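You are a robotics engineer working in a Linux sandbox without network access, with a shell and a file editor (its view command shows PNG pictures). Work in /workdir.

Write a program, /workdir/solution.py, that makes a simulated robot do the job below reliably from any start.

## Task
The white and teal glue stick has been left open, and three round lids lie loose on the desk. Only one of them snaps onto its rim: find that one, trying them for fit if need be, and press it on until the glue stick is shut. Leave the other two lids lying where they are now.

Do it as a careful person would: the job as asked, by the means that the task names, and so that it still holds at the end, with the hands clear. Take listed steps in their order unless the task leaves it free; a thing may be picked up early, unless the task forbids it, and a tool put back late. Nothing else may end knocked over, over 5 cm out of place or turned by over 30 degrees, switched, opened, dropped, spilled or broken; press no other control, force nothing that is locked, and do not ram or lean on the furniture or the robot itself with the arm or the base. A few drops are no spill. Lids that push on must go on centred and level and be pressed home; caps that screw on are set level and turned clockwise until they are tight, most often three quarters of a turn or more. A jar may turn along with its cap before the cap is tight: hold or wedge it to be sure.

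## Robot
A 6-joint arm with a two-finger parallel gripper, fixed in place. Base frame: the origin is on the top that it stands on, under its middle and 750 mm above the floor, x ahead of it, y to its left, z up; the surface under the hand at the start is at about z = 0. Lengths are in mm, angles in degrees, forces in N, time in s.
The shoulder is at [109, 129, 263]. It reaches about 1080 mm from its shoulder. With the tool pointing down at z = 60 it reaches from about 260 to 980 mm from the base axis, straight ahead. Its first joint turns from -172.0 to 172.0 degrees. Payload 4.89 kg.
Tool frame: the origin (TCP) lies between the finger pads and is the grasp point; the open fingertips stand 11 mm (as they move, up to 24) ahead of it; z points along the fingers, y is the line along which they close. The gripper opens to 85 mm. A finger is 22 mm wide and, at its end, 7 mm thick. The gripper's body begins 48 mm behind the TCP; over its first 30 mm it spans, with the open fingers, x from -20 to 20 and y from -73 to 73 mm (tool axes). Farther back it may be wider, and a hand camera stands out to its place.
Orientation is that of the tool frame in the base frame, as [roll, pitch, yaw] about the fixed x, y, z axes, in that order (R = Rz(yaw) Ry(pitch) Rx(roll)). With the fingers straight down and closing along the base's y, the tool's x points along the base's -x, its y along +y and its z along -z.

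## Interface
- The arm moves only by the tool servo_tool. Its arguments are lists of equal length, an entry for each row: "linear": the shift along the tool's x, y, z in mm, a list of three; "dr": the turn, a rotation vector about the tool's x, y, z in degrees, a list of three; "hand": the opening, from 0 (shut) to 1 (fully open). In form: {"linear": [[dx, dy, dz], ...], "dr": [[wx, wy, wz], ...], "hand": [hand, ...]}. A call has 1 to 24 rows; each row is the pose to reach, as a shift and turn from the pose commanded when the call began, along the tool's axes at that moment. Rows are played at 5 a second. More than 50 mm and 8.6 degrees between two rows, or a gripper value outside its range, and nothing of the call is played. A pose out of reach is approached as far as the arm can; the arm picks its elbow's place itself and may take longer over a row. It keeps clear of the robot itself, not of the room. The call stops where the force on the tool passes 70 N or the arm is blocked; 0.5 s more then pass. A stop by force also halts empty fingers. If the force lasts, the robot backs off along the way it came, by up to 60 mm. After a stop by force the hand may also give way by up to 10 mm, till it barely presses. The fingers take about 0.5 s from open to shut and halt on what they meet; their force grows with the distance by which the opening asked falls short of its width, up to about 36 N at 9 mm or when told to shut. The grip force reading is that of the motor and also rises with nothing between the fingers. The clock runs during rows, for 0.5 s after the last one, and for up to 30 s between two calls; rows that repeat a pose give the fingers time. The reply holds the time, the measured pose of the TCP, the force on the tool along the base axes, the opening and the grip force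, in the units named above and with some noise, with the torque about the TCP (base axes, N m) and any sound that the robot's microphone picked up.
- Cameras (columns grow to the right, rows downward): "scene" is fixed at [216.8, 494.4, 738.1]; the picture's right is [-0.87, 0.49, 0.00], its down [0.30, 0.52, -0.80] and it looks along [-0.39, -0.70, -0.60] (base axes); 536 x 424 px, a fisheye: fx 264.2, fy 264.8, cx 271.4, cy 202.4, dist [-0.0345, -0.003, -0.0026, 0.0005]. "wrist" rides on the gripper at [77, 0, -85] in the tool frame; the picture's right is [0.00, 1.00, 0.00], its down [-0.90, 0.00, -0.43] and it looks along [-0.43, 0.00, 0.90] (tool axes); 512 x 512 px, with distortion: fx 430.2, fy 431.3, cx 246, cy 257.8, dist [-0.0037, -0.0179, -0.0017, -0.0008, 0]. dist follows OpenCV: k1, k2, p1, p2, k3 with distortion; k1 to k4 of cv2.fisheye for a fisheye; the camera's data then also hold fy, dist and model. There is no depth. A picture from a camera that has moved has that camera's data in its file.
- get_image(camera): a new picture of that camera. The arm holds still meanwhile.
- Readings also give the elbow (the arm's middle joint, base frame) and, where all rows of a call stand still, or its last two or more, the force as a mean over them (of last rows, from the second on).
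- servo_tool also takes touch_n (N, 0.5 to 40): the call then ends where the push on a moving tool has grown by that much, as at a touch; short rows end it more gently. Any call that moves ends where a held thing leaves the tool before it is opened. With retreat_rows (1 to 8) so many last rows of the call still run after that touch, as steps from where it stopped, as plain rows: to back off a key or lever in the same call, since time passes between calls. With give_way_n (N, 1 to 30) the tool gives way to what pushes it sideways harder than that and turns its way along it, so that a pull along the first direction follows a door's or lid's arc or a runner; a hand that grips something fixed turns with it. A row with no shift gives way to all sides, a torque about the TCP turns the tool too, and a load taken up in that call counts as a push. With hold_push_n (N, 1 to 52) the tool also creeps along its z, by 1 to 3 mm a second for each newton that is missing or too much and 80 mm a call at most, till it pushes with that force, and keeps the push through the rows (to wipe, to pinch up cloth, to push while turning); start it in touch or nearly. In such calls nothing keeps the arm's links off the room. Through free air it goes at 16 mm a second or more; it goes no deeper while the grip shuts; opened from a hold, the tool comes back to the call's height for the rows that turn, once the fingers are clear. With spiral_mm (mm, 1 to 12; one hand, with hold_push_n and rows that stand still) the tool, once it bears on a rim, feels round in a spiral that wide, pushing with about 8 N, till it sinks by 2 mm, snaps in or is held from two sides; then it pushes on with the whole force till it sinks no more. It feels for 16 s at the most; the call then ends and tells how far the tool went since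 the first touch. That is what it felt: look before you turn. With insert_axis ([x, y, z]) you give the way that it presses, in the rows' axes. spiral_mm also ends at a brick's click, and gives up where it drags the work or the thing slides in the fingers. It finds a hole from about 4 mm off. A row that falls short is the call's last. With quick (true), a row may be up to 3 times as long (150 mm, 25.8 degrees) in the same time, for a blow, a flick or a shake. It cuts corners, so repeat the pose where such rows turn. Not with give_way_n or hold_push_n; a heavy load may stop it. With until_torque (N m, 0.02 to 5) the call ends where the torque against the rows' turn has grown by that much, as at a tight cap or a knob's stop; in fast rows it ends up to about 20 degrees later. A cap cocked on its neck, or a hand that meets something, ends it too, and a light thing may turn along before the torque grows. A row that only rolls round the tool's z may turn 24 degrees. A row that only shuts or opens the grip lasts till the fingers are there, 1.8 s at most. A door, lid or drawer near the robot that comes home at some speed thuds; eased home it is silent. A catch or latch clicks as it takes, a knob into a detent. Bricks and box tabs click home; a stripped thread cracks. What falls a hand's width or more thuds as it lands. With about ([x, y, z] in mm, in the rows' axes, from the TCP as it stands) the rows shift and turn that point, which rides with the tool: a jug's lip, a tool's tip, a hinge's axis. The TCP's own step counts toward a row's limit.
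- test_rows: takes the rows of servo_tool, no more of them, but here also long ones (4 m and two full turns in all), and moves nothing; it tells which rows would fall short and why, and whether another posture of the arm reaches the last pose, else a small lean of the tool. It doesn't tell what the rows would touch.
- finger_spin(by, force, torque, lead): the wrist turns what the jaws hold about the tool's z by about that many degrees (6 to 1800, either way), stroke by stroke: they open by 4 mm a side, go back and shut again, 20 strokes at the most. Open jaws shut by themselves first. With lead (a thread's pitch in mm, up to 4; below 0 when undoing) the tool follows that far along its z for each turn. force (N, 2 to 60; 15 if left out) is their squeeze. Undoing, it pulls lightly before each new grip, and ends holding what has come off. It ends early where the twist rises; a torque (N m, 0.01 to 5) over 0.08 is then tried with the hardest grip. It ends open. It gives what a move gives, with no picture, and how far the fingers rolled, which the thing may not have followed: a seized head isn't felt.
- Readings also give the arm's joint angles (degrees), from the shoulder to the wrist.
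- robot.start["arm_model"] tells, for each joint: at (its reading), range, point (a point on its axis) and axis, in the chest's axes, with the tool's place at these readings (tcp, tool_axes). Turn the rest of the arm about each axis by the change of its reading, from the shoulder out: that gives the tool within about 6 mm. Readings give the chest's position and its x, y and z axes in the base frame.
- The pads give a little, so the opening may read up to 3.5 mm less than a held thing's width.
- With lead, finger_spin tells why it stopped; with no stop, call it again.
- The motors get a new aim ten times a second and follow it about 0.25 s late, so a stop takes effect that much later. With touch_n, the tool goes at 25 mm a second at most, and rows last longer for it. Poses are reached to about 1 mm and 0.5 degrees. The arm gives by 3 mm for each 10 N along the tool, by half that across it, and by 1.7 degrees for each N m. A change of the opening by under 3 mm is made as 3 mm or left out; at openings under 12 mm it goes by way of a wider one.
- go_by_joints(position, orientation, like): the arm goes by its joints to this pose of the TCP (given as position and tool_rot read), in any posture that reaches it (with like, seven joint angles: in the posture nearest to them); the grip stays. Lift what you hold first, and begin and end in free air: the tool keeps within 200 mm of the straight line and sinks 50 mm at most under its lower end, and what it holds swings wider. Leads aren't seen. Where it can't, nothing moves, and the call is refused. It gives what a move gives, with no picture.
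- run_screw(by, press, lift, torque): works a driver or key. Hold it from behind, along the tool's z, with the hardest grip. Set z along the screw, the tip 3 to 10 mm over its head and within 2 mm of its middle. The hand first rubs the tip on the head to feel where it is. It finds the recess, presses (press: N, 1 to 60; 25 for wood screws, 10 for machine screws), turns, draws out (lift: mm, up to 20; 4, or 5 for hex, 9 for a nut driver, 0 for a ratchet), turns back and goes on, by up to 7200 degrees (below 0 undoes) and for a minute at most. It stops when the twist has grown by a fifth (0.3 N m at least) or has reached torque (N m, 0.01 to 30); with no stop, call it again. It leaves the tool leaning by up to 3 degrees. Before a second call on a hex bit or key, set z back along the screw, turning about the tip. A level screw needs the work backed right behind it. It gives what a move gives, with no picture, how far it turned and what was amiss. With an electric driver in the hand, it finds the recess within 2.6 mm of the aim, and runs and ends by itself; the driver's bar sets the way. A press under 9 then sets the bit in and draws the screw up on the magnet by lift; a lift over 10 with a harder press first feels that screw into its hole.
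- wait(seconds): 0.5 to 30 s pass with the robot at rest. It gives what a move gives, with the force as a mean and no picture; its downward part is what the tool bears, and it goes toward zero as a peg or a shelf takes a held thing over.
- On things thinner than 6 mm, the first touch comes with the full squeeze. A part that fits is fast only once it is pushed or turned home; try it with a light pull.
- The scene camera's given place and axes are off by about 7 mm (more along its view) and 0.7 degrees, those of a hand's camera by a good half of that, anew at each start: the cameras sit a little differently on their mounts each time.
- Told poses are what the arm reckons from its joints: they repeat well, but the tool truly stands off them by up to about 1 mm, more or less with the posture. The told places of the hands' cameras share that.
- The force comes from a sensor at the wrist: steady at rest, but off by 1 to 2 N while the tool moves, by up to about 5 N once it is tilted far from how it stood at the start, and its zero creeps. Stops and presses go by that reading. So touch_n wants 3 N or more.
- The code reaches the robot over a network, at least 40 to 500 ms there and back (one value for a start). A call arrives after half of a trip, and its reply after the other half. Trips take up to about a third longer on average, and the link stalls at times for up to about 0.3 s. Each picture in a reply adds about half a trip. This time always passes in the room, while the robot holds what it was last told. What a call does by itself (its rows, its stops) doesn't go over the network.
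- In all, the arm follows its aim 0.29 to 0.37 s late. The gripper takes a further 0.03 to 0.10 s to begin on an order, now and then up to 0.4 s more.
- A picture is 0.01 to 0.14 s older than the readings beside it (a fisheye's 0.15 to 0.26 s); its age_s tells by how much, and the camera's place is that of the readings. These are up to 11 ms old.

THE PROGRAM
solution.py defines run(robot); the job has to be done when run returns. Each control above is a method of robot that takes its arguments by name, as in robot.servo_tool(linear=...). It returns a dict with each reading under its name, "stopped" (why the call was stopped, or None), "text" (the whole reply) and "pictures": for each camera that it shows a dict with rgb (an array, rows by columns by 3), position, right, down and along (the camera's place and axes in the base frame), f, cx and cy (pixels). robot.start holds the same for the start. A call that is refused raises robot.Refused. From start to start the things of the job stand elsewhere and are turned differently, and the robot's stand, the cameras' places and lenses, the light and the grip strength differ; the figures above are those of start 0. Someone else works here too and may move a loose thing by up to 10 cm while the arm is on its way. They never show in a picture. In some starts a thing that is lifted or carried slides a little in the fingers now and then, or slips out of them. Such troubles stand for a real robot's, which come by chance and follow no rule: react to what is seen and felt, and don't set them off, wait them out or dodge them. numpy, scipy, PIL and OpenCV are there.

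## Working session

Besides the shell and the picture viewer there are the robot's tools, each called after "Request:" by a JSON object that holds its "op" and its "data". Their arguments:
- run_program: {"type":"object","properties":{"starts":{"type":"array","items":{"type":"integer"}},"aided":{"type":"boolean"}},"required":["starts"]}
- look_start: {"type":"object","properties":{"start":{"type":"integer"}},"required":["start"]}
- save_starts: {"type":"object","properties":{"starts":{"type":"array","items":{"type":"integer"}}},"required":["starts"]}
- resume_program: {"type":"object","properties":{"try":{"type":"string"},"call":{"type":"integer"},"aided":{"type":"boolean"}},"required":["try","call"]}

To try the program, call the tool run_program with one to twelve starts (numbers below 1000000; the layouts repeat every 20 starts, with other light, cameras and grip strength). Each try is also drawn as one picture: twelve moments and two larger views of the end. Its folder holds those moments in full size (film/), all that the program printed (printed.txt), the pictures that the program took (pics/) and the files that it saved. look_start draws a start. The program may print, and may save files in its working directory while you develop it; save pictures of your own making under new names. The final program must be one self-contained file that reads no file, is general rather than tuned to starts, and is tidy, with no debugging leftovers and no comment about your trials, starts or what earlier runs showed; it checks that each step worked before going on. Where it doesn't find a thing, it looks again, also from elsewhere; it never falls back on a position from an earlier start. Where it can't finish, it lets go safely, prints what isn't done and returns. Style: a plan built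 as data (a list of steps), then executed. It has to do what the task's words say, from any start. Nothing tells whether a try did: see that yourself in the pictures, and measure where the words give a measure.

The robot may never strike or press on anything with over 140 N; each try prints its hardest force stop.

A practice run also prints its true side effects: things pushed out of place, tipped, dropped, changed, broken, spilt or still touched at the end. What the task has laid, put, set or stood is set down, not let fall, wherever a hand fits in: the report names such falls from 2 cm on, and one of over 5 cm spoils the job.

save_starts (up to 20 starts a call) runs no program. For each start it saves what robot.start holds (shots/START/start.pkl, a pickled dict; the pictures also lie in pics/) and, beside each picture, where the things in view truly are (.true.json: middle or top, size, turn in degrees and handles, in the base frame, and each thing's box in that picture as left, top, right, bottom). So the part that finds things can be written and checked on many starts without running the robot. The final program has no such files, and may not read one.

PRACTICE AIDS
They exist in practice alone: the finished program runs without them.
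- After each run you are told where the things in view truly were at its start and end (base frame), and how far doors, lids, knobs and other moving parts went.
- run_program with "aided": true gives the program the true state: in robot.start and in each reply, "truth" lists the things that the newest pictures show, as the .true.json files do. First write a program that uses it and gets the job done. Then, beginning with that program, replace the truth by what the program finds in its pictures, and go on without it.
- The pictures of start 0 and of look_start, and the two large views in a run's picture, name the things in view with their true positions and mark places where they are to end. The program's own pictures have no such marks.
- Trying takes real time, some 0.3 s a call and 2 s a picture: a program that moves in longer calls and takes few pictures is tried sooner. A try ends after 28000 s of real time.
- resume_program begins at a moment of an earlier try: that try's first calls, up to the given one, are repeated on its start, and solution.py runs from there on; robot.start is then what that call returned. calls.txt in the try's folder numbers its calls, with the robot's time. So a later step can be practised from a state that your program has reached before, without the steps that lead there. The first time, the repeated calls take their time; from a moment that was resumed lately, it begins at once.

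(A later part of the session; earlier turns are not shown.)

Request:
{"op": "run_program", "data": {"starts": [15,17,18,20,21,22,23,24,26,28,29,36], "aided": true}}

```text
start 15: the program ran to its end; ended at 49 s after 35 calls; force stops 0; side effects: none; picture: runs/016_start15/film.png
truly, at the start (base frame, mm): glue stick middle [396.0, 60.0, 41.0], turned -112.0 degrees; short piece of twine middle [463.0, 291.0, 3.0]; self-adhesive button middle [475.0, 271.0, 4.0], turned 20.0 degrees; heart sticker middle [500.0, 303.0, 2.0], turned 0.0 degrees; scrapbook page middle [520.0, 346.0, 2.0], turned -5.0 degrees; long piece of twine middle [580.0, 328.0, 5.0]; star sticker middle [450.0, 453.0, 3.0], turned 0.0 degrees; ticket booth sticker middle [631.0, 333.0, 6.0], turned 0.0 degrees; wide white paper strip middle [259.0, 476.0, 4.0], its own corners [[227.0, 456.0, 6.0], [239.0, 445.0, 8.0], [281.0, 505.0, 1.0], [227.0, 456.0, 6.0]], 100% lying open; lid middle [320.0, 79.0, 8.0], turned 0.0 degrees; narrow white paper strip middle [250.0, 472.0, 5.0], its own corners [[222.0, 443.0, 9.0], [284.0, 492.0, 4.0], [279.0, 502.0, 1.0], [216.0, 451.0, 7.0]], 100% lying open; small black paper scrap middle [286.0, 502.0, 0.0], its own corners [[279.0, 489.0, 0.0], [299.0, 499.0, 0.0], [294.0, 515.0, 0.0], [273.0, 503.0, 0.0]], 100% lying open; checked paper scrap middle [470.0, 562.0, 0.0], its own corners [[425.0, 551.0, 0.0], [509.0, 538.0, 0.0], [515.0, 573.0, 0.0], [431.0, 586.0, 0.0]], 100% lying open; scalloped paper offcut middle [241.0, 480.0, 3.0], its own corners [[197.0, 428.0, 9.0], [295.0, 507.0, 3.0], [286.0, 520.0, 0.0], [191.0, 466.0, 2.0]], 100% lying open
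truly, at the end (base frame, mm): glue stick middle [397.0, 60.0, 41.0], turned -112.0 degrees; glue stick cap middle [397.0, 60.0, 80.0], turned 9.0 degrees; lid middle [320.0, 79.0, 8.0], turned 0.0 degrees; self-adhesive button middle [475.0, 271.0, 4.0], turned 20.0 degrees; short piece of twine middle [463.0, 291.0, 3.0]; heart sticker middle [500.0, 303.0, 2.0], turned 0.0 degrees; lid middle [670.0, 99.0, 8.0], turned 0.0 degrees; long piece of twine middle [580.0, 328.0, 5.0]; scrapbook page middle [520.0, 346.0, 2.0], turned -5.0 degrees; ticket booth sticker middle [631.0, 333.0, 6.0], turned 0.0 degrees; star sticker middle [450.0, 453.0, 3.0], turned 0.0 degrees
done True

start 17: the program ran to its end; ended at 46 s after 34 calls; force stops 0; side effects: none; picture: runs/016_start17/film.png
truly, at the start (base frame, mm): glue stick middle [346.0, 83.0, 41.0], turned 48.0 degrees; self-adhesive button middle [475.0, 271.0, 4.0], turned 20.0 degrees; short piece of twine middle [463.0, 291.0, 3.0]; heart sticker middle [500.0, 303.0, 2.0], turned 0.0 degrees; long piece of twine middle [580.0, 328.0, 5.0]; scrapbook page middle [520.0, 346.0, 2.0], turned -5.0 degrees; glue stick cap middle [570.0, 10.0, 18.0], turned 0.0 degrees; ticket booth sticker middle [631.0, 333.0, 6.0], turned 0.0 degrees; lid middle [320.0, -35.0, 8.0], turned 0.0 degrees; lid middle [670.0, -15.0, 8.0], turned 0.0 degrees
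truly, at the end (base frame, mm): glue stick middle [347.0, 84.0, 41.0], turned 48.0 degrees; glue stick cap middle [347.0, 84.0, 80.0], turned 15.0 degrees; lid middle [320.0, -35.0, 8.0], turned 0.0 degrees; self-adhesive button middle [475.0, 271.0, 4.0], turned 20.0 degrees; short piece of twine middle [463.0, 291.0, 3.0]; heart sticker middle [500.0, 303.0, 2.0], turned 0.0 degrees; lid middle [670.0, -15.0, 8.0], turned 0.0 degrees; scrapbook page middle [520.0, 346.0, 2.0], turned -5.0 degrees
done True

start 18: the program ran to its end; ended at 59 s after 34 calls; force stops 0; side effects: none; picture: runs/016_start18/film.png
truly, at the start (base frame, mm): glue stick middle [433.0, 4.0, 41.0], turned -34.0 degrees; glue stick cap middle [570.0, 10.0, 18.0], turned 0.0 degrees; lid middle [320.0, -74.0, 8.0], turned 0.0 degrees; lid middle [670.0, -54.0, 8.0], turned 0.0 degrees; self-adhesive button middle [475.0, 271.0, 4.0], turned 20.0 degrees
truly, at the end (base frame, mm): glue stick middle [433.0, 4.0, 41.0], turned -34.0 degrees; glue stick cap middle [433.0, 4.0, 80.0], turned 0.0 degrees; lid middle [320.0, -74.0, 8.0], turned 0.0 degrees; lid middle [670.0, -54.0, 8.0], turned 0.0 degrees; self-adhesive button middle [475.0, 271.0, 4.0], turned 20.0 degrees; film strip paper middle [210.0, 243.0, 0.0], its own corners [[202.0, 216.0, 0.0], [234.0, 227.0, 0.0], [219.0, 270.0, 0.0], [186.0, 260.0, 0.0]], 100% lying open; paper camera middle [188.0, 243.0, 2.0], its own corners [[166.0, 225.0, 2.0], [192.0, 214.0, 2.0], [210.0, 261.0, 2.0], [185.0, 272.0, 3.0]], 100% lying open; black paper offcut middle [164.0, 216.0, 0.0], its own corners [[157.0, 175.0, 0.0], [199.0, 208.0, 0.0], [175.0, 254.0, 0.0], [123.0, 226.0, 0.0]], 100%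 lying open; scrapbook page middle [520.0, 346.0, 2.0], turned -5.0 degrees; brown tape roll middle [264.0, 337.0, 3.0], turned 0.0 degrees; round paper tag middle [171.0, 277.0, 3.0], its own corners [[152.0, 257.0, 2.0], [192.0, 257.0, 3.0], [190.0, 297.0, 4.0], [149.0, 297.0, 3.0]], 100% lying open; seat ticket middle [139.0, 242.0, 2.0], its own corners [[117.0, 230.0, 2.0], [164.0, 235.0, 2.0], [161.0, 252.0, 2.0], [114.0, 251.0, 2.0]], 100% lying open; white tape roll middle [132.0, 244.0, 7.0], turned 0.0 degrees; paper ticket middle [131.0, 245.0, 2.0], its own corners [[123.0, 226.0, 2.0], [153.0, 245.0, 2.0], [140.0, 264.0, 3.0], [110.0, 244.0, 2.0]], 100% lying open; starry paper card middle [124.0, 238.0, 1.0], its own corners [[89.0, 217.0, 1.0], [164.0, 212.0, 1.0], [159.0, 260.0, 2.0], [84.0, 262.0, 2.0]], 100% lying open; backing card middle [148.0, 269.0, 2.0], its own corners [[77.0, 222.0, 1.0], [204.0, 208.0, 1.0], [220.0, 314.0, 3.0], [89.0, 331.0, 4.0]], 100% lying open
done True

start 20: the program ran to its end; ended at 55 s after 37 calls; force stops 0; side effects: none; picture: runs/016_start20/film.png
truly, at the start (base frame, mm): glue stick middle [484.0, 51.0, 41.0], turned 126.0 degrees; glue stick cap middle [570.0, 10.0, 18.0], turned 0.0 degrees; lid middle [670.0, 98.0, 8.0], turned 0.0 degrees; lid middle [320.0, 78.0, 8.0], turned 0.0 degrees; self-adhesive button middle [475.0, 271.0, 4.0], turned 20.0 degrees; heart sticker middle [500.0, 303.0, 2.0], turned 0.0 degrees
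truly, at the end (base frame, mm): glue stick middle [484.0, 52.0, 41.0], turned 126.0 degrees; glue stick cap middle [484.0, 52.0, 80.0], turned -4.0 degrees; lid middle [320.0, 78.0, 8.0], turned 0.0 degrees; lid middle [670.0, 98.0, 8.0], turned 0.0 degrees; self-adhesive button middle [475.0, 271.0, 4.0], turned 20.0 degrees; heart sticker middle [500.0, 303.0, 2.0], turned 0.0 degrees; long piece of twine middle [580.0, 328.0, 5.0]; scrapbook page middle [520.0, 346.0, 2.0], turned -5.0 degrees; ticket booth sticker middle [631.0, 333.0, 6.0], turned 0.0 degrees; film strip paper middle [210.0, 243.0, 0.0], its own corners [[202.0, 216.0, 0.0], [234.0, 227.0, 0.0], [219.0, 270.0, 0.0], [186.0, 260.0, 0.0]], 100% lying open; paper camera middle [188.0, 243.0, 2.0], its own corners [[166.0, 225.0, 2.0], [192.0, 214.0, 2.0], [210.0, 261.0, 2.0], [185.0, 272.0, 3.0]], 100% lying open; brown tape roll middle [264.0, 337.0, 3.0], turned 0.0 degrees; paper pennant middle [183.0, 246.0, 2.0], its own corners [[183.0, 233.0, 2.0], [185.0, 233.0, 2.0], [195.0, 263.0, 3.0], [169.0, 254.0, 2.0]], 100% lying open; black paper offcut middle [164.0, 216.0, 0.0], its own corners [[157.0, 175.0, 0.0], [199.0, 208.0, 0.0], [175.0, 254.0, 0.0], [123.0, 226.0, 0.0]], 100% lying open; paper film frame middle [194.0, 282.0, 3.0], its own corners [[188.0, 267.0, 2.0], [206.0, 271.0, 2.0], [199.0, 296.0, 3.0], [181.0, 292.0, 3.0]], 100% lying open; round paper tag middle [171.0, 277.0, 3.0], its own corners [[152.0, 257.0, 2.0], [192.0, 257.0, 3.0], [190.0, 297.0, 4.0], [149.0, 297.0, 3.0]], 100% lying open
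done True

start 21: the program ran to its end; ended at 58 s after 41 calls; force stops 0; side effects: none; picture: runs/016_start21/film.png
truly, at the start (base frame, mm): glue stick middle [552.0, -469.0, 41.0], turned 135.0 degrees; self-adhesive button middle [109.0, -492.0, 4.0], turned 155.0 degrees; lid middle [270.0, -313.0, 8.0], turned 135.0 degrees; short piece of twine middle [103.0, -515.0, 3.0]; heart sticker middle [69.0, -497.0, 2.0], turned 135.0 degrees; glue stick cap middle [226.0, -240.0, 18.0], turned 135.0 degrees; long piece of twine middle [-6.0, -458.0, 5.0]; scrapbook page middle [24.0, -514.0, 2.0], turned 130.0 degrees; ticket booth sticker middle [-45.0, -425.0, 6.0], turned 135.0 degrees; brown tape roll middle [211.0, -688.0, 3.0], turned 135.0 degrees; film strip paper middle [316.0, -660.0, 0.0], its own corners [[341.0, -646.0, 0.0], [310.0, -631.0, 0.0], [291.0, -673.0, 0.0], [321.0, -688.0, 0.0]], 100% lying open
truly, at the end (base frame, mm): glue stick middle [552.0, -469.0, 41.0], turned 135.0 degrees; glue stick cap middle [552.0, -469.0, 80.0], turned 144.0 degrees; lid middle [532.0, -546.0, 8.0], turned 135.0 degrees; paper word strip middle [392.0, -689.0, 1.0], its own corners [[403.0, -697.0, 1.0], [384.0, -677.0, 1.0], [380.0, -680.0, 1.0], [400.0, -701.0, 1.0]], 100% lying open; black paper offcut middle [368.0, -673.0, 0.0], its own corners [[401.0, -649.0, 0.0], [348.0, -643.0, 0.0], [333.0, -692.0, 0.0], [390.0, -709.0, 0.0]], 100% lying open; paper label middle [381.0, -691.0, 2.0], its own corners [[391.0, -700.0, 2.0], [375.0, -678.0, 2.0], [371.0, -680.0, 2.0], [387.0, -704.0, 2.0]], 100% lying open; starry paper card middle [380.0, -717.0, 1.0], its own corners [[420.0, -727.0, 1.0], [370.0, -670.0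, 1.0], [340.0, -708.0, 2.0], [392.0, -762.0, 2.0]], 100% lying open; paper camera middle [332.0, -675.0, 2.0], its own corners [[360.0, -678.0, 2.0], [349.0, -652.0, 2.0], [303.0, -672.0, 2.0], [314.0, -698.0, 3.0]], 100% lying open; seat ticket middle [367.0, -709.0, 2.0], its own corners [[391.0, -716.0, 2.0], [354.0, -687.0, 2.0], [345.0, -700.0, 2.0], [379.0, -733.0, 2.0]], 100% lying open; white tape roll middle [371.0, -716.0, 7.0], turned 135.0 degrees; film strip paper middle [316.0, -660.0, 0.0], its own corners [[341.0, -646.0, 0.0], [310.0, -631.0, 0.0], [291.0, -673.0, 0.0], [321.0, -688.0, 0.0]], 100% lying open; paper ticket middle [370.0, -717.0, 2.0], its own corners [[390.0, -709.0, 2.0], [355.0, -702.0, 2.0], [351.0, -724.0, 3.0], [386.0, -732.0, 2.0]], 100% lying open; paper pennant middle [333.0, -681.0, 2.0], its own corners [[342.0, -671.0, 2.0], [341.0, -671.0, 2.0], [312.0, -685.0, 3.0], [337.0, -696.0, 2.0]], 100% lying open; lid middle [270.0, -313.0, 8.0], turned 135.0 degrees; sheet of clear wrapping film middle [346.0, -723.0, 1.0], its own corners [[435.0, -743.0, 0.0], [351.0, -631.0, 0.0], [254.0, -701.0, 2.0], [344.0, -815.0, 3.0]], 100% lying open; backing card middle [342.0, -722.0, 2.0], its own corners [[425.0, -739.0, 1.0], [345.0, -639.0, 1.0], [259.0, -703.0, 3.0], [339.0, -807.0, 4.0]], 100% lying open
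done True

start 22: the program ran to its end; ended at 50 s after 32 calls; force stops 0; side effects: none; picture: runs/016_start22/film.png
truly, at the start (base frame, mm): glue stick middle [458.0, 5.0, 41.0], turned 156.0 degrees; glue stick cap middle [570.0, 10.0, 18.0], turned 0.0 degrees; self-adhesive button middle [475.0, 271.0, 4.0], turned 20.0 degrees; long piece of twine middle [580.0, 328.0, 5.0]; heart sticker middle [500.0, 303.0, 2.0], turned 0.0 degrees; ticket booth sticker middle [631.0, 333.0, 6.0], turned 0.0 degrees; short piece of twine middle [463.0, 291.0, 3.0]; scrapbook page middle [520.0, 346.0, 2.0], turned -5.0 degrees; lid middle [670.0, -72.0, 8.0], turned 0.0 degrees; self-adhesive button middle [835.0, 320.0, 3.0], turned 0.0 degrees; star sticker middle [450.0, 453.0, 3.0], turned 0.0 degrees; self-adhesive button middle [885.0, 325.0, 3.0], turned 25.0 degrees; lid middle [320.0, -92.0, 8.0], turned 0.0 degrees
truly, at the end (base frame, mm): glue stick middle [458.0, 4.0, 41.0], turned 156.0 degrees; glue stick cap middle [458.0, 4.0, 80.0], turned 27.0 degrees; lid middle [320.0, -92.0, 8.0], turned 0.0 degrees; lid middle [670.0, -72.0, 8.0], turned 0.0 degrees; self-adhesive button middle [475.0, 271.0, 4.0], turned 20.0 degrees; heart sticker middle [500.0, 303.0, 2.0], turned 0.0 degrees; long piece of twine middle [580.0, 328.0, 5.0]; film strip paper middle [210.0, 243.0, 0.0], its own corners [[202.0, 216.0, 0.0], [234.0, 227.0, 0.0], [219.0, 270.0, 0.0], [186.0, 260.0, 0.0]], 100% lying open; scrapbook page middle [520.0, 346.0, 2.0], turned -5.0 degrees; paper camera middle [188.0, 243.0, 2.0], its own corners [[166.0, 225.0, 2.0], [192.0, 214.0, 2.0], [210.0, 261.0, 2.0], [185.0, 272.0, 3.0]], 100% lying open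; black paper offcut middle [164.0, 216.0, 0.0], its own corners [[157.0, 175.0, 0.0], [199.0, 208.0, 0.0], [175.0, 254.0, 0.0], [123.0, 226.0, 0.0]], 100% lying open; paper clock face middle [184.0, 245.0, 1.0], its own corners [[170.0, 231.0, 1.0], [199.0, 231.0, 1.0], [198.0, 260.0, 2.0], [169.0, 260.0, 2.0]], 100% lying open; paper pennant middle [183.0, 246.0, 2.0], its own corners [[183.0, 233.0, 2.0], [185.0, 233.0, 2.0], [195.0, 263.0, 3.0], [169.0, 254.0, 2.0]], 100% lying open; ticket booth sticker middle [631.0, 333.0, 6.0], turned 0.0 degrees; small paper flag middle [157.0, 224.0, 2.0], its own corners [[159.0, 220.0, 2.0], [161.0, 220.0, 2.0], [164.0, 228.0, 2.0], [143.0, 227.0, 2.0]], 100% lying open; paper label middle [142.0, 219.0, 2.0], its own corners [[128.0, 219.0, 2.0], [155.0, 214.0, 2.0], [157.0, 219.0, 2.0], [129.0, 224.0, 2.0]], 100% lying open
done True

start 23: the program ran to its end; ended at 47 s after 35 calls; force stops 0; side effects: none; picture: runs/016_start23/film.png
truly, at the start (base frame, mm): glue stick middle [334.0, -62.0, 41.0], turned -20.0 degrees; glue stick cap middle [570.0, 10.0, 18.0], turned 0.0 degrees; lid middle [519.0, 30.0, 8.0], turned 0.0 degrees; self-adhesive button middle [475.0, 271.0, 4.0], turned 20.0 degrees; long piece of twine middle [580.0, 328.0, 5.0]; ticket booth sticker middle [631.0, 333.0, 6.0], turned 0.0 degrees; scrapbook page middle [520.0, 346.0, 2.0], turned -5.0 degrees
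truly, at the end (base frame, mm): glue stick middle [333.0, -61.0, 41.0], turned -20.0 degrees; glue stick cap middle [333.0, -61.0, 80.0], turned -14.0 degrees; lid middle [169.0, 10.0, 8.0], turned 0.0 degrees; lid middle [519.0, 30.0, 8.0], turned 0.0 degrees; black paper offcut middle [164.0, 216.0, 0.0], its own corners [[157.0, 175.0, 0.0], [199.0, 208.0, 0.0], [175.0, 254.0, 0.0], [123.0, 226.0, 0.0]], 100% lying open; film strip paper middle [210.0, 243.0, 0.0], its own corners [[202.0, 216.0, 0.0], [234.0, 227.0, 0.0], [219.0, 270.0, 0.0], [186.0, 260.0, 0.0]], 100% lying open; paper camera middle [188.0, 243.0, 2.0], its own corners [[166.0, 225.0, 2.0], [192.0, 214.0, 2.0], [210.0, 261.0, 2.0], [185.0, 272.0, 3.0]], 100% lying open; self-adhesive button middle [475.0, 271.0, 4.0], turned 20.0 degrees; white tape roll middle [132.0, 244.0, 7.0], turned 0.0 degrees; paper film frame middle [194.0, 282.0, 3.0], its own corners [[188.0, 267.0, 2.0], [206.0, 271.0, 2.0], [199.0, 296.0, 3.0], [181.0, 292.0, 3.0]], 100% lying open; round paper tag middle [171.0, 277.0, 3.0], its own corners [[152.0, 257.0, 2.0], [192.0, 257.0, 3.0], [190.0, 297.0, 4.0], [149.0, 297.0, 3.0]], 100% lying open; sheet of clear wrapping film middle [144.0, 267.0, 1.0], its own corners [[67.0, 218.0, 0.0], [206.0, 198.0, 0.0], [225.0, 316.0, 2.0], [80.0, 334.0, 3.0]], 100% lying open; backing card middle [148.0, 269.0, 2.0], its own corners [[77.0, 222.0, 1.0], [204.0, 208.0, 1.0], [220.0, 314.0, 3.0], [89.0, 331.0, 4.0]], 100% lying open; brown tape roll middle [264.0, 337.0, 3.0], turned 0.0 degrees
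done True

start 24: the program ran to its end; ended at 50 s after 32 calls; force stops 0; side effects: none; picture: runs/016_start24/film.png
truly, at the start (base frame, mm): glue stick middle [544.0, 51.0, 41.0], turned -166.0 degrees; self-adhesive button middle [475.0, 271.0, 4.0], turned 20.0 degrees; short piece of twine middle [463.0, 291.0, 3.0]; lid middle [371.0, 10.0, 8.0], turned 0.0 degrees; heart sticker middle [500.0, 303.0, 2.0], turned 0.0 degrees; film strip paper middle [210.0, 243.0, 0.0], its own corners [[202.0, 216.0, 0.0], [234.0, 227.0, 0.0], [219.0, 270.0, 0.0], [186.0, 260.0, 0.0]], 100% lying open; brown tape roll middle [264.0, 337.0, 3.0], turned 0.0 degrees; glue stick cap middle [570.0, 10.0, 18.0], turned 0.0 degrees; paper camera middle [188.0, 243.0, 2.0], its own corners [[166.0, 225.0, 2.0], [192.0, 214.0, 2.0], [210.0, 261.0, 2.0], [185.0, 272.0, 3.0]], 100% lying open; long piece of twine middle [580.0, 328.0, 5.0]; scrapbook page middle [520.0, 346.0, 2.0], turned -5.0 degrees; paper clock face middle [184.0, 245.0, 1.0], its own corners [[170.0, 231.0, 1.0], [199.0, 231.0, 1.0], [198.0, 260.0, 2.0], [169.0, 260.0, 2.0]], 100% lying open; paper film frame middle [194.0, 282.0, 3.0], its own corners [[188.0, 267.0, 2.0], [206.0, 271.0, 2.0], [199.0, 296.0, 3.0], [181.0, 292.0, 3.0]], 100% lying open; black paper offcut middle [164.0, 216.0, 0.0], its own corners [[157.0, 175.0, 0.0], [199.0, 208.0, 0.0], [175.0, 254.0, 0.0], [123.0, 226.0, 0.0]], 100% lying open; round paper tag middle [171.0, 277.0, 3.0], its own corners [[152.0, 257.0, 2.0], [192.0, 257.0, 3.0], [190.0, 297.0, 4.0], [149.0, 297.0, 3.0]], 100% lying open; small paper flag middle [157.0, 224.0, 2.0], its own corners [[159.0, 220.0, 2.0], [161.0, 220.0, 2.0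], [164.0, 228.0, 2.0], [143.0, 227.0, 2.0]], 100% lying open
truly, at the end (base frame, mm): glue stick middle [543.0, 51.0, 41.0], turned -166.0 degrees; glue stick cap middle [543.0, 51.0, 80.0], turned -104.0 degrees; lid middle [371.0, 10.0, 8.0], turned 0.0 degrees; lid middle [721.0, 30.0, 8.0], turned 0.0 degrees; self-adhesive button middle [475.0, 271.0, 4.0], turned 20.0 degrees; heart sticker middle [500.0, 303.0, 2.0], turned 0.0 degrees; long piece of twine middle [580.0, 328.0, 5.0]; scrapbook page middle [520.0, 346.0, 2.0], turned -5.0 degrees; ticket booth sticker middle [631.0, 333.0, 6.0], turned 0.0 degrees; film strip paper middle [210.0, 243.0, 0.0], its own corners [[202.0, 216.0, 0.0], [234.0, 227.0, 0.0], [219.0, 270.0, 0.0], [186.0, 260.0, 0.0]], 100% lying open; brown tape roll middle [264.0, 337.0, 3.0], turned 0.0 degrees; paper camera middle [188.0, 243.0, 2.0], its own corners [[166.0, 225.0, 2.0], [192.0, 214.0, 2.0], [210.0, 261.0, 2.0], [185.0, 272.0, 3.0]], 100% lying open; paper clock face middle [184.0, 245.0, 1.0], its own corners [[170.0, 231.0, 1.0], [199.0, 231.0, 1.0], [198.0, 260.0, 2.0], [169.0, 260.0, 2.0]], 100% lying open; star sticker middle [450.0, 453.0, 3.0], turned 0.0 degrees; black paper offcut middle [164.0, 216.0, 0.0], its own corners [[157.0, 175.0, 0.0], [199.0, 208.0, 0.0], [175.0, 254.0, 0.0], [123.0, 226.0, 0.0]], 100% lying open
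done True

start 26: the program ran to its end; ended at 62 s after 44 calls; force stops 0; side effects: none; picture: runs/016_start26/film.png
truly, at the start (base frame, mm): glue stick middle [586.0, 63.0, 41.0], turned 2.0 degrees; star sticker middle [450.0, 453.0, 3.0], turned 0.0 degrees; short piece of twine middle [463.0, 291.0, 3.0]; heart sticker middle [500.0, 303.0, 2.0], turned 0.0 degrees; self-adhesive button middle [475.0, 271.0, 4.0], turned 20.0 degrees; brown tape roll middle [264.0, 337.0, 3.0], turned 0.0 degrees; scrapbook page middle [520.0, 346.0, 2.0], turned -5.0 degrees; long piece of twine middle [580.0, 328.0, 5.0]; small black paper scrap middle [286.0, 502.0, 0.0], its own corners [[279.0, 489.0, 0.0], [299.0, 499.0, 0.0], [294.0, 515.0, 0.0], [273.0, 503.0, 0.0]], 100% lying open; checked paper scrap middle [470.0, 562.0, 0.0], its own corners [[425.0, 551.0, 0.0], [509.0, 538.0, 0.0], [515.0, 573.0, 0.0], [431.0, 586.0, 0.0]], 100% lying open; scalloped paper offcut middle [241.0, 480.0, 3.0], its own corners [[197.0, 428.0, 9.0], [295.0, 507.0, 3.0], [286.0, 520.0, 0.0], [191.0, 466.0, 2.0]], 100% lying open; dotted paper scrap middle [375.0, 600.0, 0.0], its own corners [[331.0, 568.0, 0.0], [428.0, 593.0, 0.0], [419.0, 632.0, 0.0], [322.0, 607.0, 0.0]], 100% lying open; ticket booth sticker middle [631.0, 333.0, 6.0], turned 0.0 degrees; small plain button middle [476.0, 641.0, 10.0], turned 90.0 degrees; small plain button middle [456.0, 649.0, 10.0], turned 60.0 degrees; button dish middle [470.0, 655.0, 12.0], turned 0.0 degrees
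truly, at the end (base frame, mm): glue stick middle [586.0, 62.0, 41.0], turned 2.0 degrees; glue stick cap middle [586.0, 62.0, 80.0], turned -24.0 degrees; lid middle [514.0, 10.0, 8.0], turned 0.0 degrees; scrapbook page middle [520.0, 346.0, 2.0], turned -5.0 degrees; lid middle [864.0, 30.0, 8.0], turned 0.0 degrees; self-adhesive button middle [885.0, 325.0, 3.0], turned 25.0 degrees
done True

start 28: the program ran to its end; ended at 53 s after 35 calls; force stops 0; side effects: none; picture: runs/016_start28/film.png
truly, at the start (base frame, mm): glue stick middle [567.0, -70.0, 41.0], turned 43.0 degrees; glue stick cap middle [570.0, 10.0, 18.0], turned 0.0 degrees; lid middle [670.0, -6.0, 8.0], turned 0.0 degrees; self-adhesive button middle [475.0, 271.0, 4.0], turned 20.0 degrees; heart sticker middle [500.0, 303.0, 2.0], turned 0.0 degrees; short piece of twine middle [463.0, 291.0, 3.0]; long piece of twine middle [580.0, 328.0, 5.0]; ticket booth sticker middle [631.0, 333.0, 6.0], turned 0.0 degrees; scrapbook page middle [520.0, 346.0, 2.0], turned -5.0 degrees
truly, at the end (base frame, mm): glue stick middle [567.0, -70.0, 41.0], turned 43.0 degrees; glue stick cap middle [567.0, -70.0, 80.0], turned -50.0 degrees; lid middle [670.0, -6.0, 8.0], turned 0.0 degrees; self-adhesive button middle [475.0, 271.0, 4.0], turned 20.0 degrees; short piece of twine middle [463.0, 291.0, 3.0]; heart sticker middle [500.0, 303.0, 2.0], turned 0.0 degrees; long piece of twine middle [580.0, 328.0, 5.0]; scrapbook page middle [520.0, 346.0, 2.0], turned -5.0 degrees; ticket booth sticker middle [631.0, 333.0, 6.0], turned 0.0 degrees
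done True

start 29: the program ran to its end; ended at 43 s after 35 calls; force stops 0; side effects: none; picture: runs/016_start29/film.png
truly, at the start (base frame, mm): glue stick middle [355.0, -53.0, 41.0], turned 45.0 degrees; lid middle [270.0, -52.0, 8.0], turned 0.0 degrees; glue stick cap middle [520.0, 10.0, 18.0], turned 0.0 degrees; lid middle [620.0, -32.0, 8.0], turned 0.0 degrees
truly, at the end (base frame, mm): glue stick middle [355.0, -53.0, 41.0], turned 45.0 degrees; glue stick cap middle [355.0, -53.0, 80.0], turned -11.0 degrees; lid middle [270.0, -52.0, 8.0], turned 0.0 degrees; lid middle [620.0, -32.0, 8.0], turned 0.0 degrees; film strip paper middle [160.0, 243.0, 0.0], its own corners [[152.0, 216.0, 0.0], [184.0, 227.0, 0.0], [169.0, 270.0, 0.0], [136.0, 260.0, 0.0]], 100% lying open; white tape roll middle [82.0, 244.0, 7.0], turned 0.0 degrees; round paper tag middle [121.0, 277.0, 3.0], its own corners [[102.0, 257.0, 2.0], [142.0, 257.0, 3.0], [140.0, 297.0, 4.0], [99.0, 297.0, 3.0]], 100% lying open; backing card middle [98.0, 269.0, 2.0], its own corners [[27.0, 222.0, 1.0], [154.0, 208.0, 1.0], [170.0, 314.0, 3.0], [39.0, 331.0, 4.0]], 100% lying open; brown tape roll middle [214.0, 337.0, 3.0], turned 0.0 degrees
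done True

start 36: the program ran to its end; ended at 57 s after 34 calls; force stops 0; side effects: none; picture: runs/016_start36/film.png
truly, at the start (base frame, mm): glue stick middle [746.0, 19.0, 41.0], turned -45.0 degrees; glue stick cap middle [570.0, 10.0, 18.0], turned 0.0 degrees; lid middle [505.0, 10.0, 8.0], turned 0.0 degrees; self-adhesive button middle [475.0, 271.0, 4.0], turned 20.0 degrees; short piece of twine middle [463.0, 291.0, 3.0]; heart sticker middle [500.0, 303.0, 2.0], turned 0.0 degrees; long piece of twine middle [580.0, 328.0, 5.0]; scrapbook page middle [520.0, 346.0, 2.0], turned -5.0 degrees; ticket booth sticker middle [631.0, 333.0, 6.0], turned 0.0 degrees; lid middle [855.0, 30.0, 8.0], turned 0.0 degrees; brown tape roll middle [264.0, 337.0, 3.0], turned 0.0 degrees; film strip paper middle [210.0, 243.0, 0.0], its own corners [[202.0, 216.0, 0.0], [234.0, 227.0, 0.0], [219.0, 270.0, 0.0], [186.0, 260.0, 0.0]], 100% lying open; paper camera middle [188.0, 243.0, 2.0], its own corners [[166.0, 225.0, 2.0], [192.0, 214.0, 2.0], [210.0, 261.0, 2.0], [185.0, 272.0, 3.0]], 100% lying open
truly, at the end (base frame, mm): glue stick middle [745.0, 19.0, 41.0], turned -45.0 degrees; glue stick cap middle [745.0, 19.0, 80.0], turned 1.0 degrees; lid middle [855.0, 30.0, 8.0], turned 0.0 degrees; self-adhesive button middle [835.0, 320.0, 3.0], turned 0.0 degrees; ticket booth sticker middle [631.0, 333.0, 6.0], turned 0.0 degrees; self-adhesive button middle [885.0, 325.0, 3.0], turned 25.0 degrees; long piece of twine middle [580.0, 328.0, 5.0]; scrapbook page middle [520.0, 346.0, 2.0], turned -5.0 degrees; self-adhesive button middle [475.0, 271.0, 4.0], turned 20.0 degrees; heart sticker middle [500.0, 303.0, 2.0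], turned 0.0 degrees; short piece of twine middle [463.0, 291.0, 3.0]; card middle [880.0, 410.0, 0.0], turned 4.0 degrees
done True
```

```bash
cd /workdir; for d in runs/016_start*; do echo "$(basename $d): $(grep -E '^held' $d/log.txt | awk '{print}' | sed 's/held //; s/  */ /g' | tr '\n' ';' | cut -c1-210)"; grep -E "setback|CONTACT|width|heard=[^Ns]" $d/log.txt | cut -c1-150; done; sed -n '/== line up/,$p' runs/016_start26/log.txt | cut -c1-140
```

```text
016_start15: [-0.57 0.33 27.93] [-0.01 -0. -1. ] 0.55 0.37;[-0.74 0.22 28.03] [-0.01 -0. -1. ] 0.57 0.32;[-0.73 0.24 28. ] [-0.01 -0. -1. ] 0.58 0.31;
016_start17: [ 0.3 -0.14 28.85] [-0.01 -0. -1. ] 0.65 0.24;[ 0.31 -0.12 28.82] [-0. -0. -1.] 0.67 0.2;[ 0.31 -0.1 28.87] [-0.01 -0. -1. ] 0.64 0.23;
016_start18: [-0.11 -0.83 28.97] [-0. 0. -1.] 0.65 0.21;[-0.16 -0.85 28.96] [ 0. 0. -1.] 0.63 0.2;[-0.11 -0.88 28.8 ] [ 0.01 0. -1. ] 0.62 0.18;
016_start20: [ 0.19 -0.65 28.5 ] [-0.01 0. -1. ] 0.58 0.29;[ 0.18 -0.54 28.44] [-0. 0. -1.] 0.61 0.26;[ 0.18 -0.55 28.43] [-0. 0. -1.] 0.68 0.18;
016_start21: [ 1. -1.12 28.63] [-0.01 0. -1. ] 0.61 0.28;[ 1.01 -1.12 28.56] [-0.01 0. -1. ] 0.64 0.29;[ 1.02 -1.08 28.55] [-0.01 0. -1. ] 0.7 0.19;[ 1.02 -1.08 28.56] [-0.01 0. -1. ] 0.7 0.19;
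016_start22: [ 1.02 -0.84 28.12] [-0. -0. -1.] 0.61 0.39;[ 1. -0.9 28.06] [ 0.01 -0. -1. ] 0.66 0.33;[ 1. -0.94 28.12] [ 0. -0. -1.] 0.54 0.35;
016_start23: [-0.76 -0.38 28.47] [-0.01 -0. -1. ] 0.59 0.22;[-0.87 -0.31 28.5 ] [-0. -0. -1.] 0.64 0.17;[-0.78 -0.39 28.29] [ 0. -0. -1.] 0.59 0.21;
016_start24: [-0.69 -0.53 29.05] [-0.01 0. -1. ] 0.65 0.36;[-0.68 -0.51 28.94] [-0.01 0. -1. ] 0.66 0.31;[-0.61 -0.52 28.76] [-0. 0. -1.] 0.62 0.28;
016_start26: [ 0.52 0.19 28.17] [-0.01 -0. -1. ] 0.56 0.31;[ 0.51 0.29 28.03] [ 0. -0. -1.] 0.62 0.29;[ 0.49 0.27 28.11] [-0. -0. -1.] 0.62 0.22;[ 0.5 0.29 28.08] [-0. -0. -1.] 0.57 0.3;
CONTACT
016_start28: [-1.23 -1.23 27.84] [ 0. -0. -1.] 0.58 0.32;[-1.35 -1.29 27.97] [ 0. -0. -1.] 0.63 0.26;[-1.37 -1.25 28.08] [-0. -0. -1.] 0.61 0.3;[-1.35 -1.27 28.02] [-0. -0. -1.] 0.64 0.24;
016_start29: [-0.25 0.85 28.14] [-0.01 0. -1. ] 0.52 0.37;[-0.32 0.9 28.12] [-0. 0. -1.] 0.52 0.34;[-0.24 0.86 27.91] [ 0.01 0. -1. ] 0.53 0.28;[-0.22 0.85 27.83] [ 0.01 0. -1. ] 0.46 0.41;
016_start36: [-0.12 -0.07 29.13] [-0.01 0. -1. ] 0.58 0.34;[-0.16 -0.06 29.05] [-0.01 0. -1. ] 0.63 0.26;[-0.15 -0.1 29.05] [-0.01 0. -1. ] 0.56 0.22;
== line up
[21] picture [('ick', [586.0, 63.0, 41.0], 0), ('cap', [585.0, 63.0, 125.0], 0)]
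held [ 0.49  0.27 28.11] [-0. -0. -1.] 0.62 0.22
best stick [585.02  63.75  -0.19] q0.54 s0.16
offset [  0.12  -0.34 107.34]
[23] picture [('ick', [586.0, 63.0, 41.0], 0), ('cap', [586.0, 63.0, 95.0], 0)]
best stick [584.95  63.3    0.06] q0.67 s0.24
offset [-0.08 -0.34 77.46]
[24] t=35.2 heard=None stopped=stopped in row 6: the force on the tool changed by as much as was asked; the commanded pose now lies on the r
[25] picture [('ick', [586.0, 63.0, 41.0], 0), ('cap', [585.0, 63.0, 91.0], 0)]
CONTACT
best stick [584.9   63.57  -0.11] q0.64 s0.27
offset [ 0.25 -0.26 73.2 ]
[28] picture [('ick', [586.0, 63.0, 41.0], 0), ('cap', [585.0, 63.0, 126.0], 0)]
held [ 0.5   0.29 28.08] [-0. -0. -1.] 0.57 0.3
best stick [584.92  63.27  -0.11] q0.54 s0.16
offset [  0.35  -0.27 108.37]
[30] picture [('ick', [586.0, 63.0, 41.0], 0), ('cap', [585.0, 63.0, 95.0], 0)]
best stick [584.91  63.46   0.05] q0.68 s0.23
offset [ 0.33 -0.29 77.27]
[32] picture 
best stick [584.9   63.47  -0.  ] q0.67 s0.25
offset [ 0.31 -0.28 77.28]
[34] picture [('ick', [586.0, 63.0, 41.0], 0), ('cap', [586.0, 62.0, 95.0], 0)]
best stick [584.7   63.56   0.12] q0.69 s0.23
offset [-0.85  0.79 77.16]
== press
[36] t=50.6 heard=snap stopped=None pos=[586.8, 62.2, 89.7] F=[-2.5, 0.8, 21.1] w=24.8
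pressed [586.41  62.44  61.62] [-2.5, 0.8, 21.1] snap False
unload [586.4  62.2  89.8] 6.08
unload [586.7  62.2  89.9] 3.77
unload [585.4  62.1  90. ] 1.04
== let go
[44] picture [('ick', [586.0, 62.0, 41.0], 0), ('cap', [586.0, 62.0, 80.0], 0)]
best shut [584.47  62.63   0.4 ] q0.55 s0.15
```

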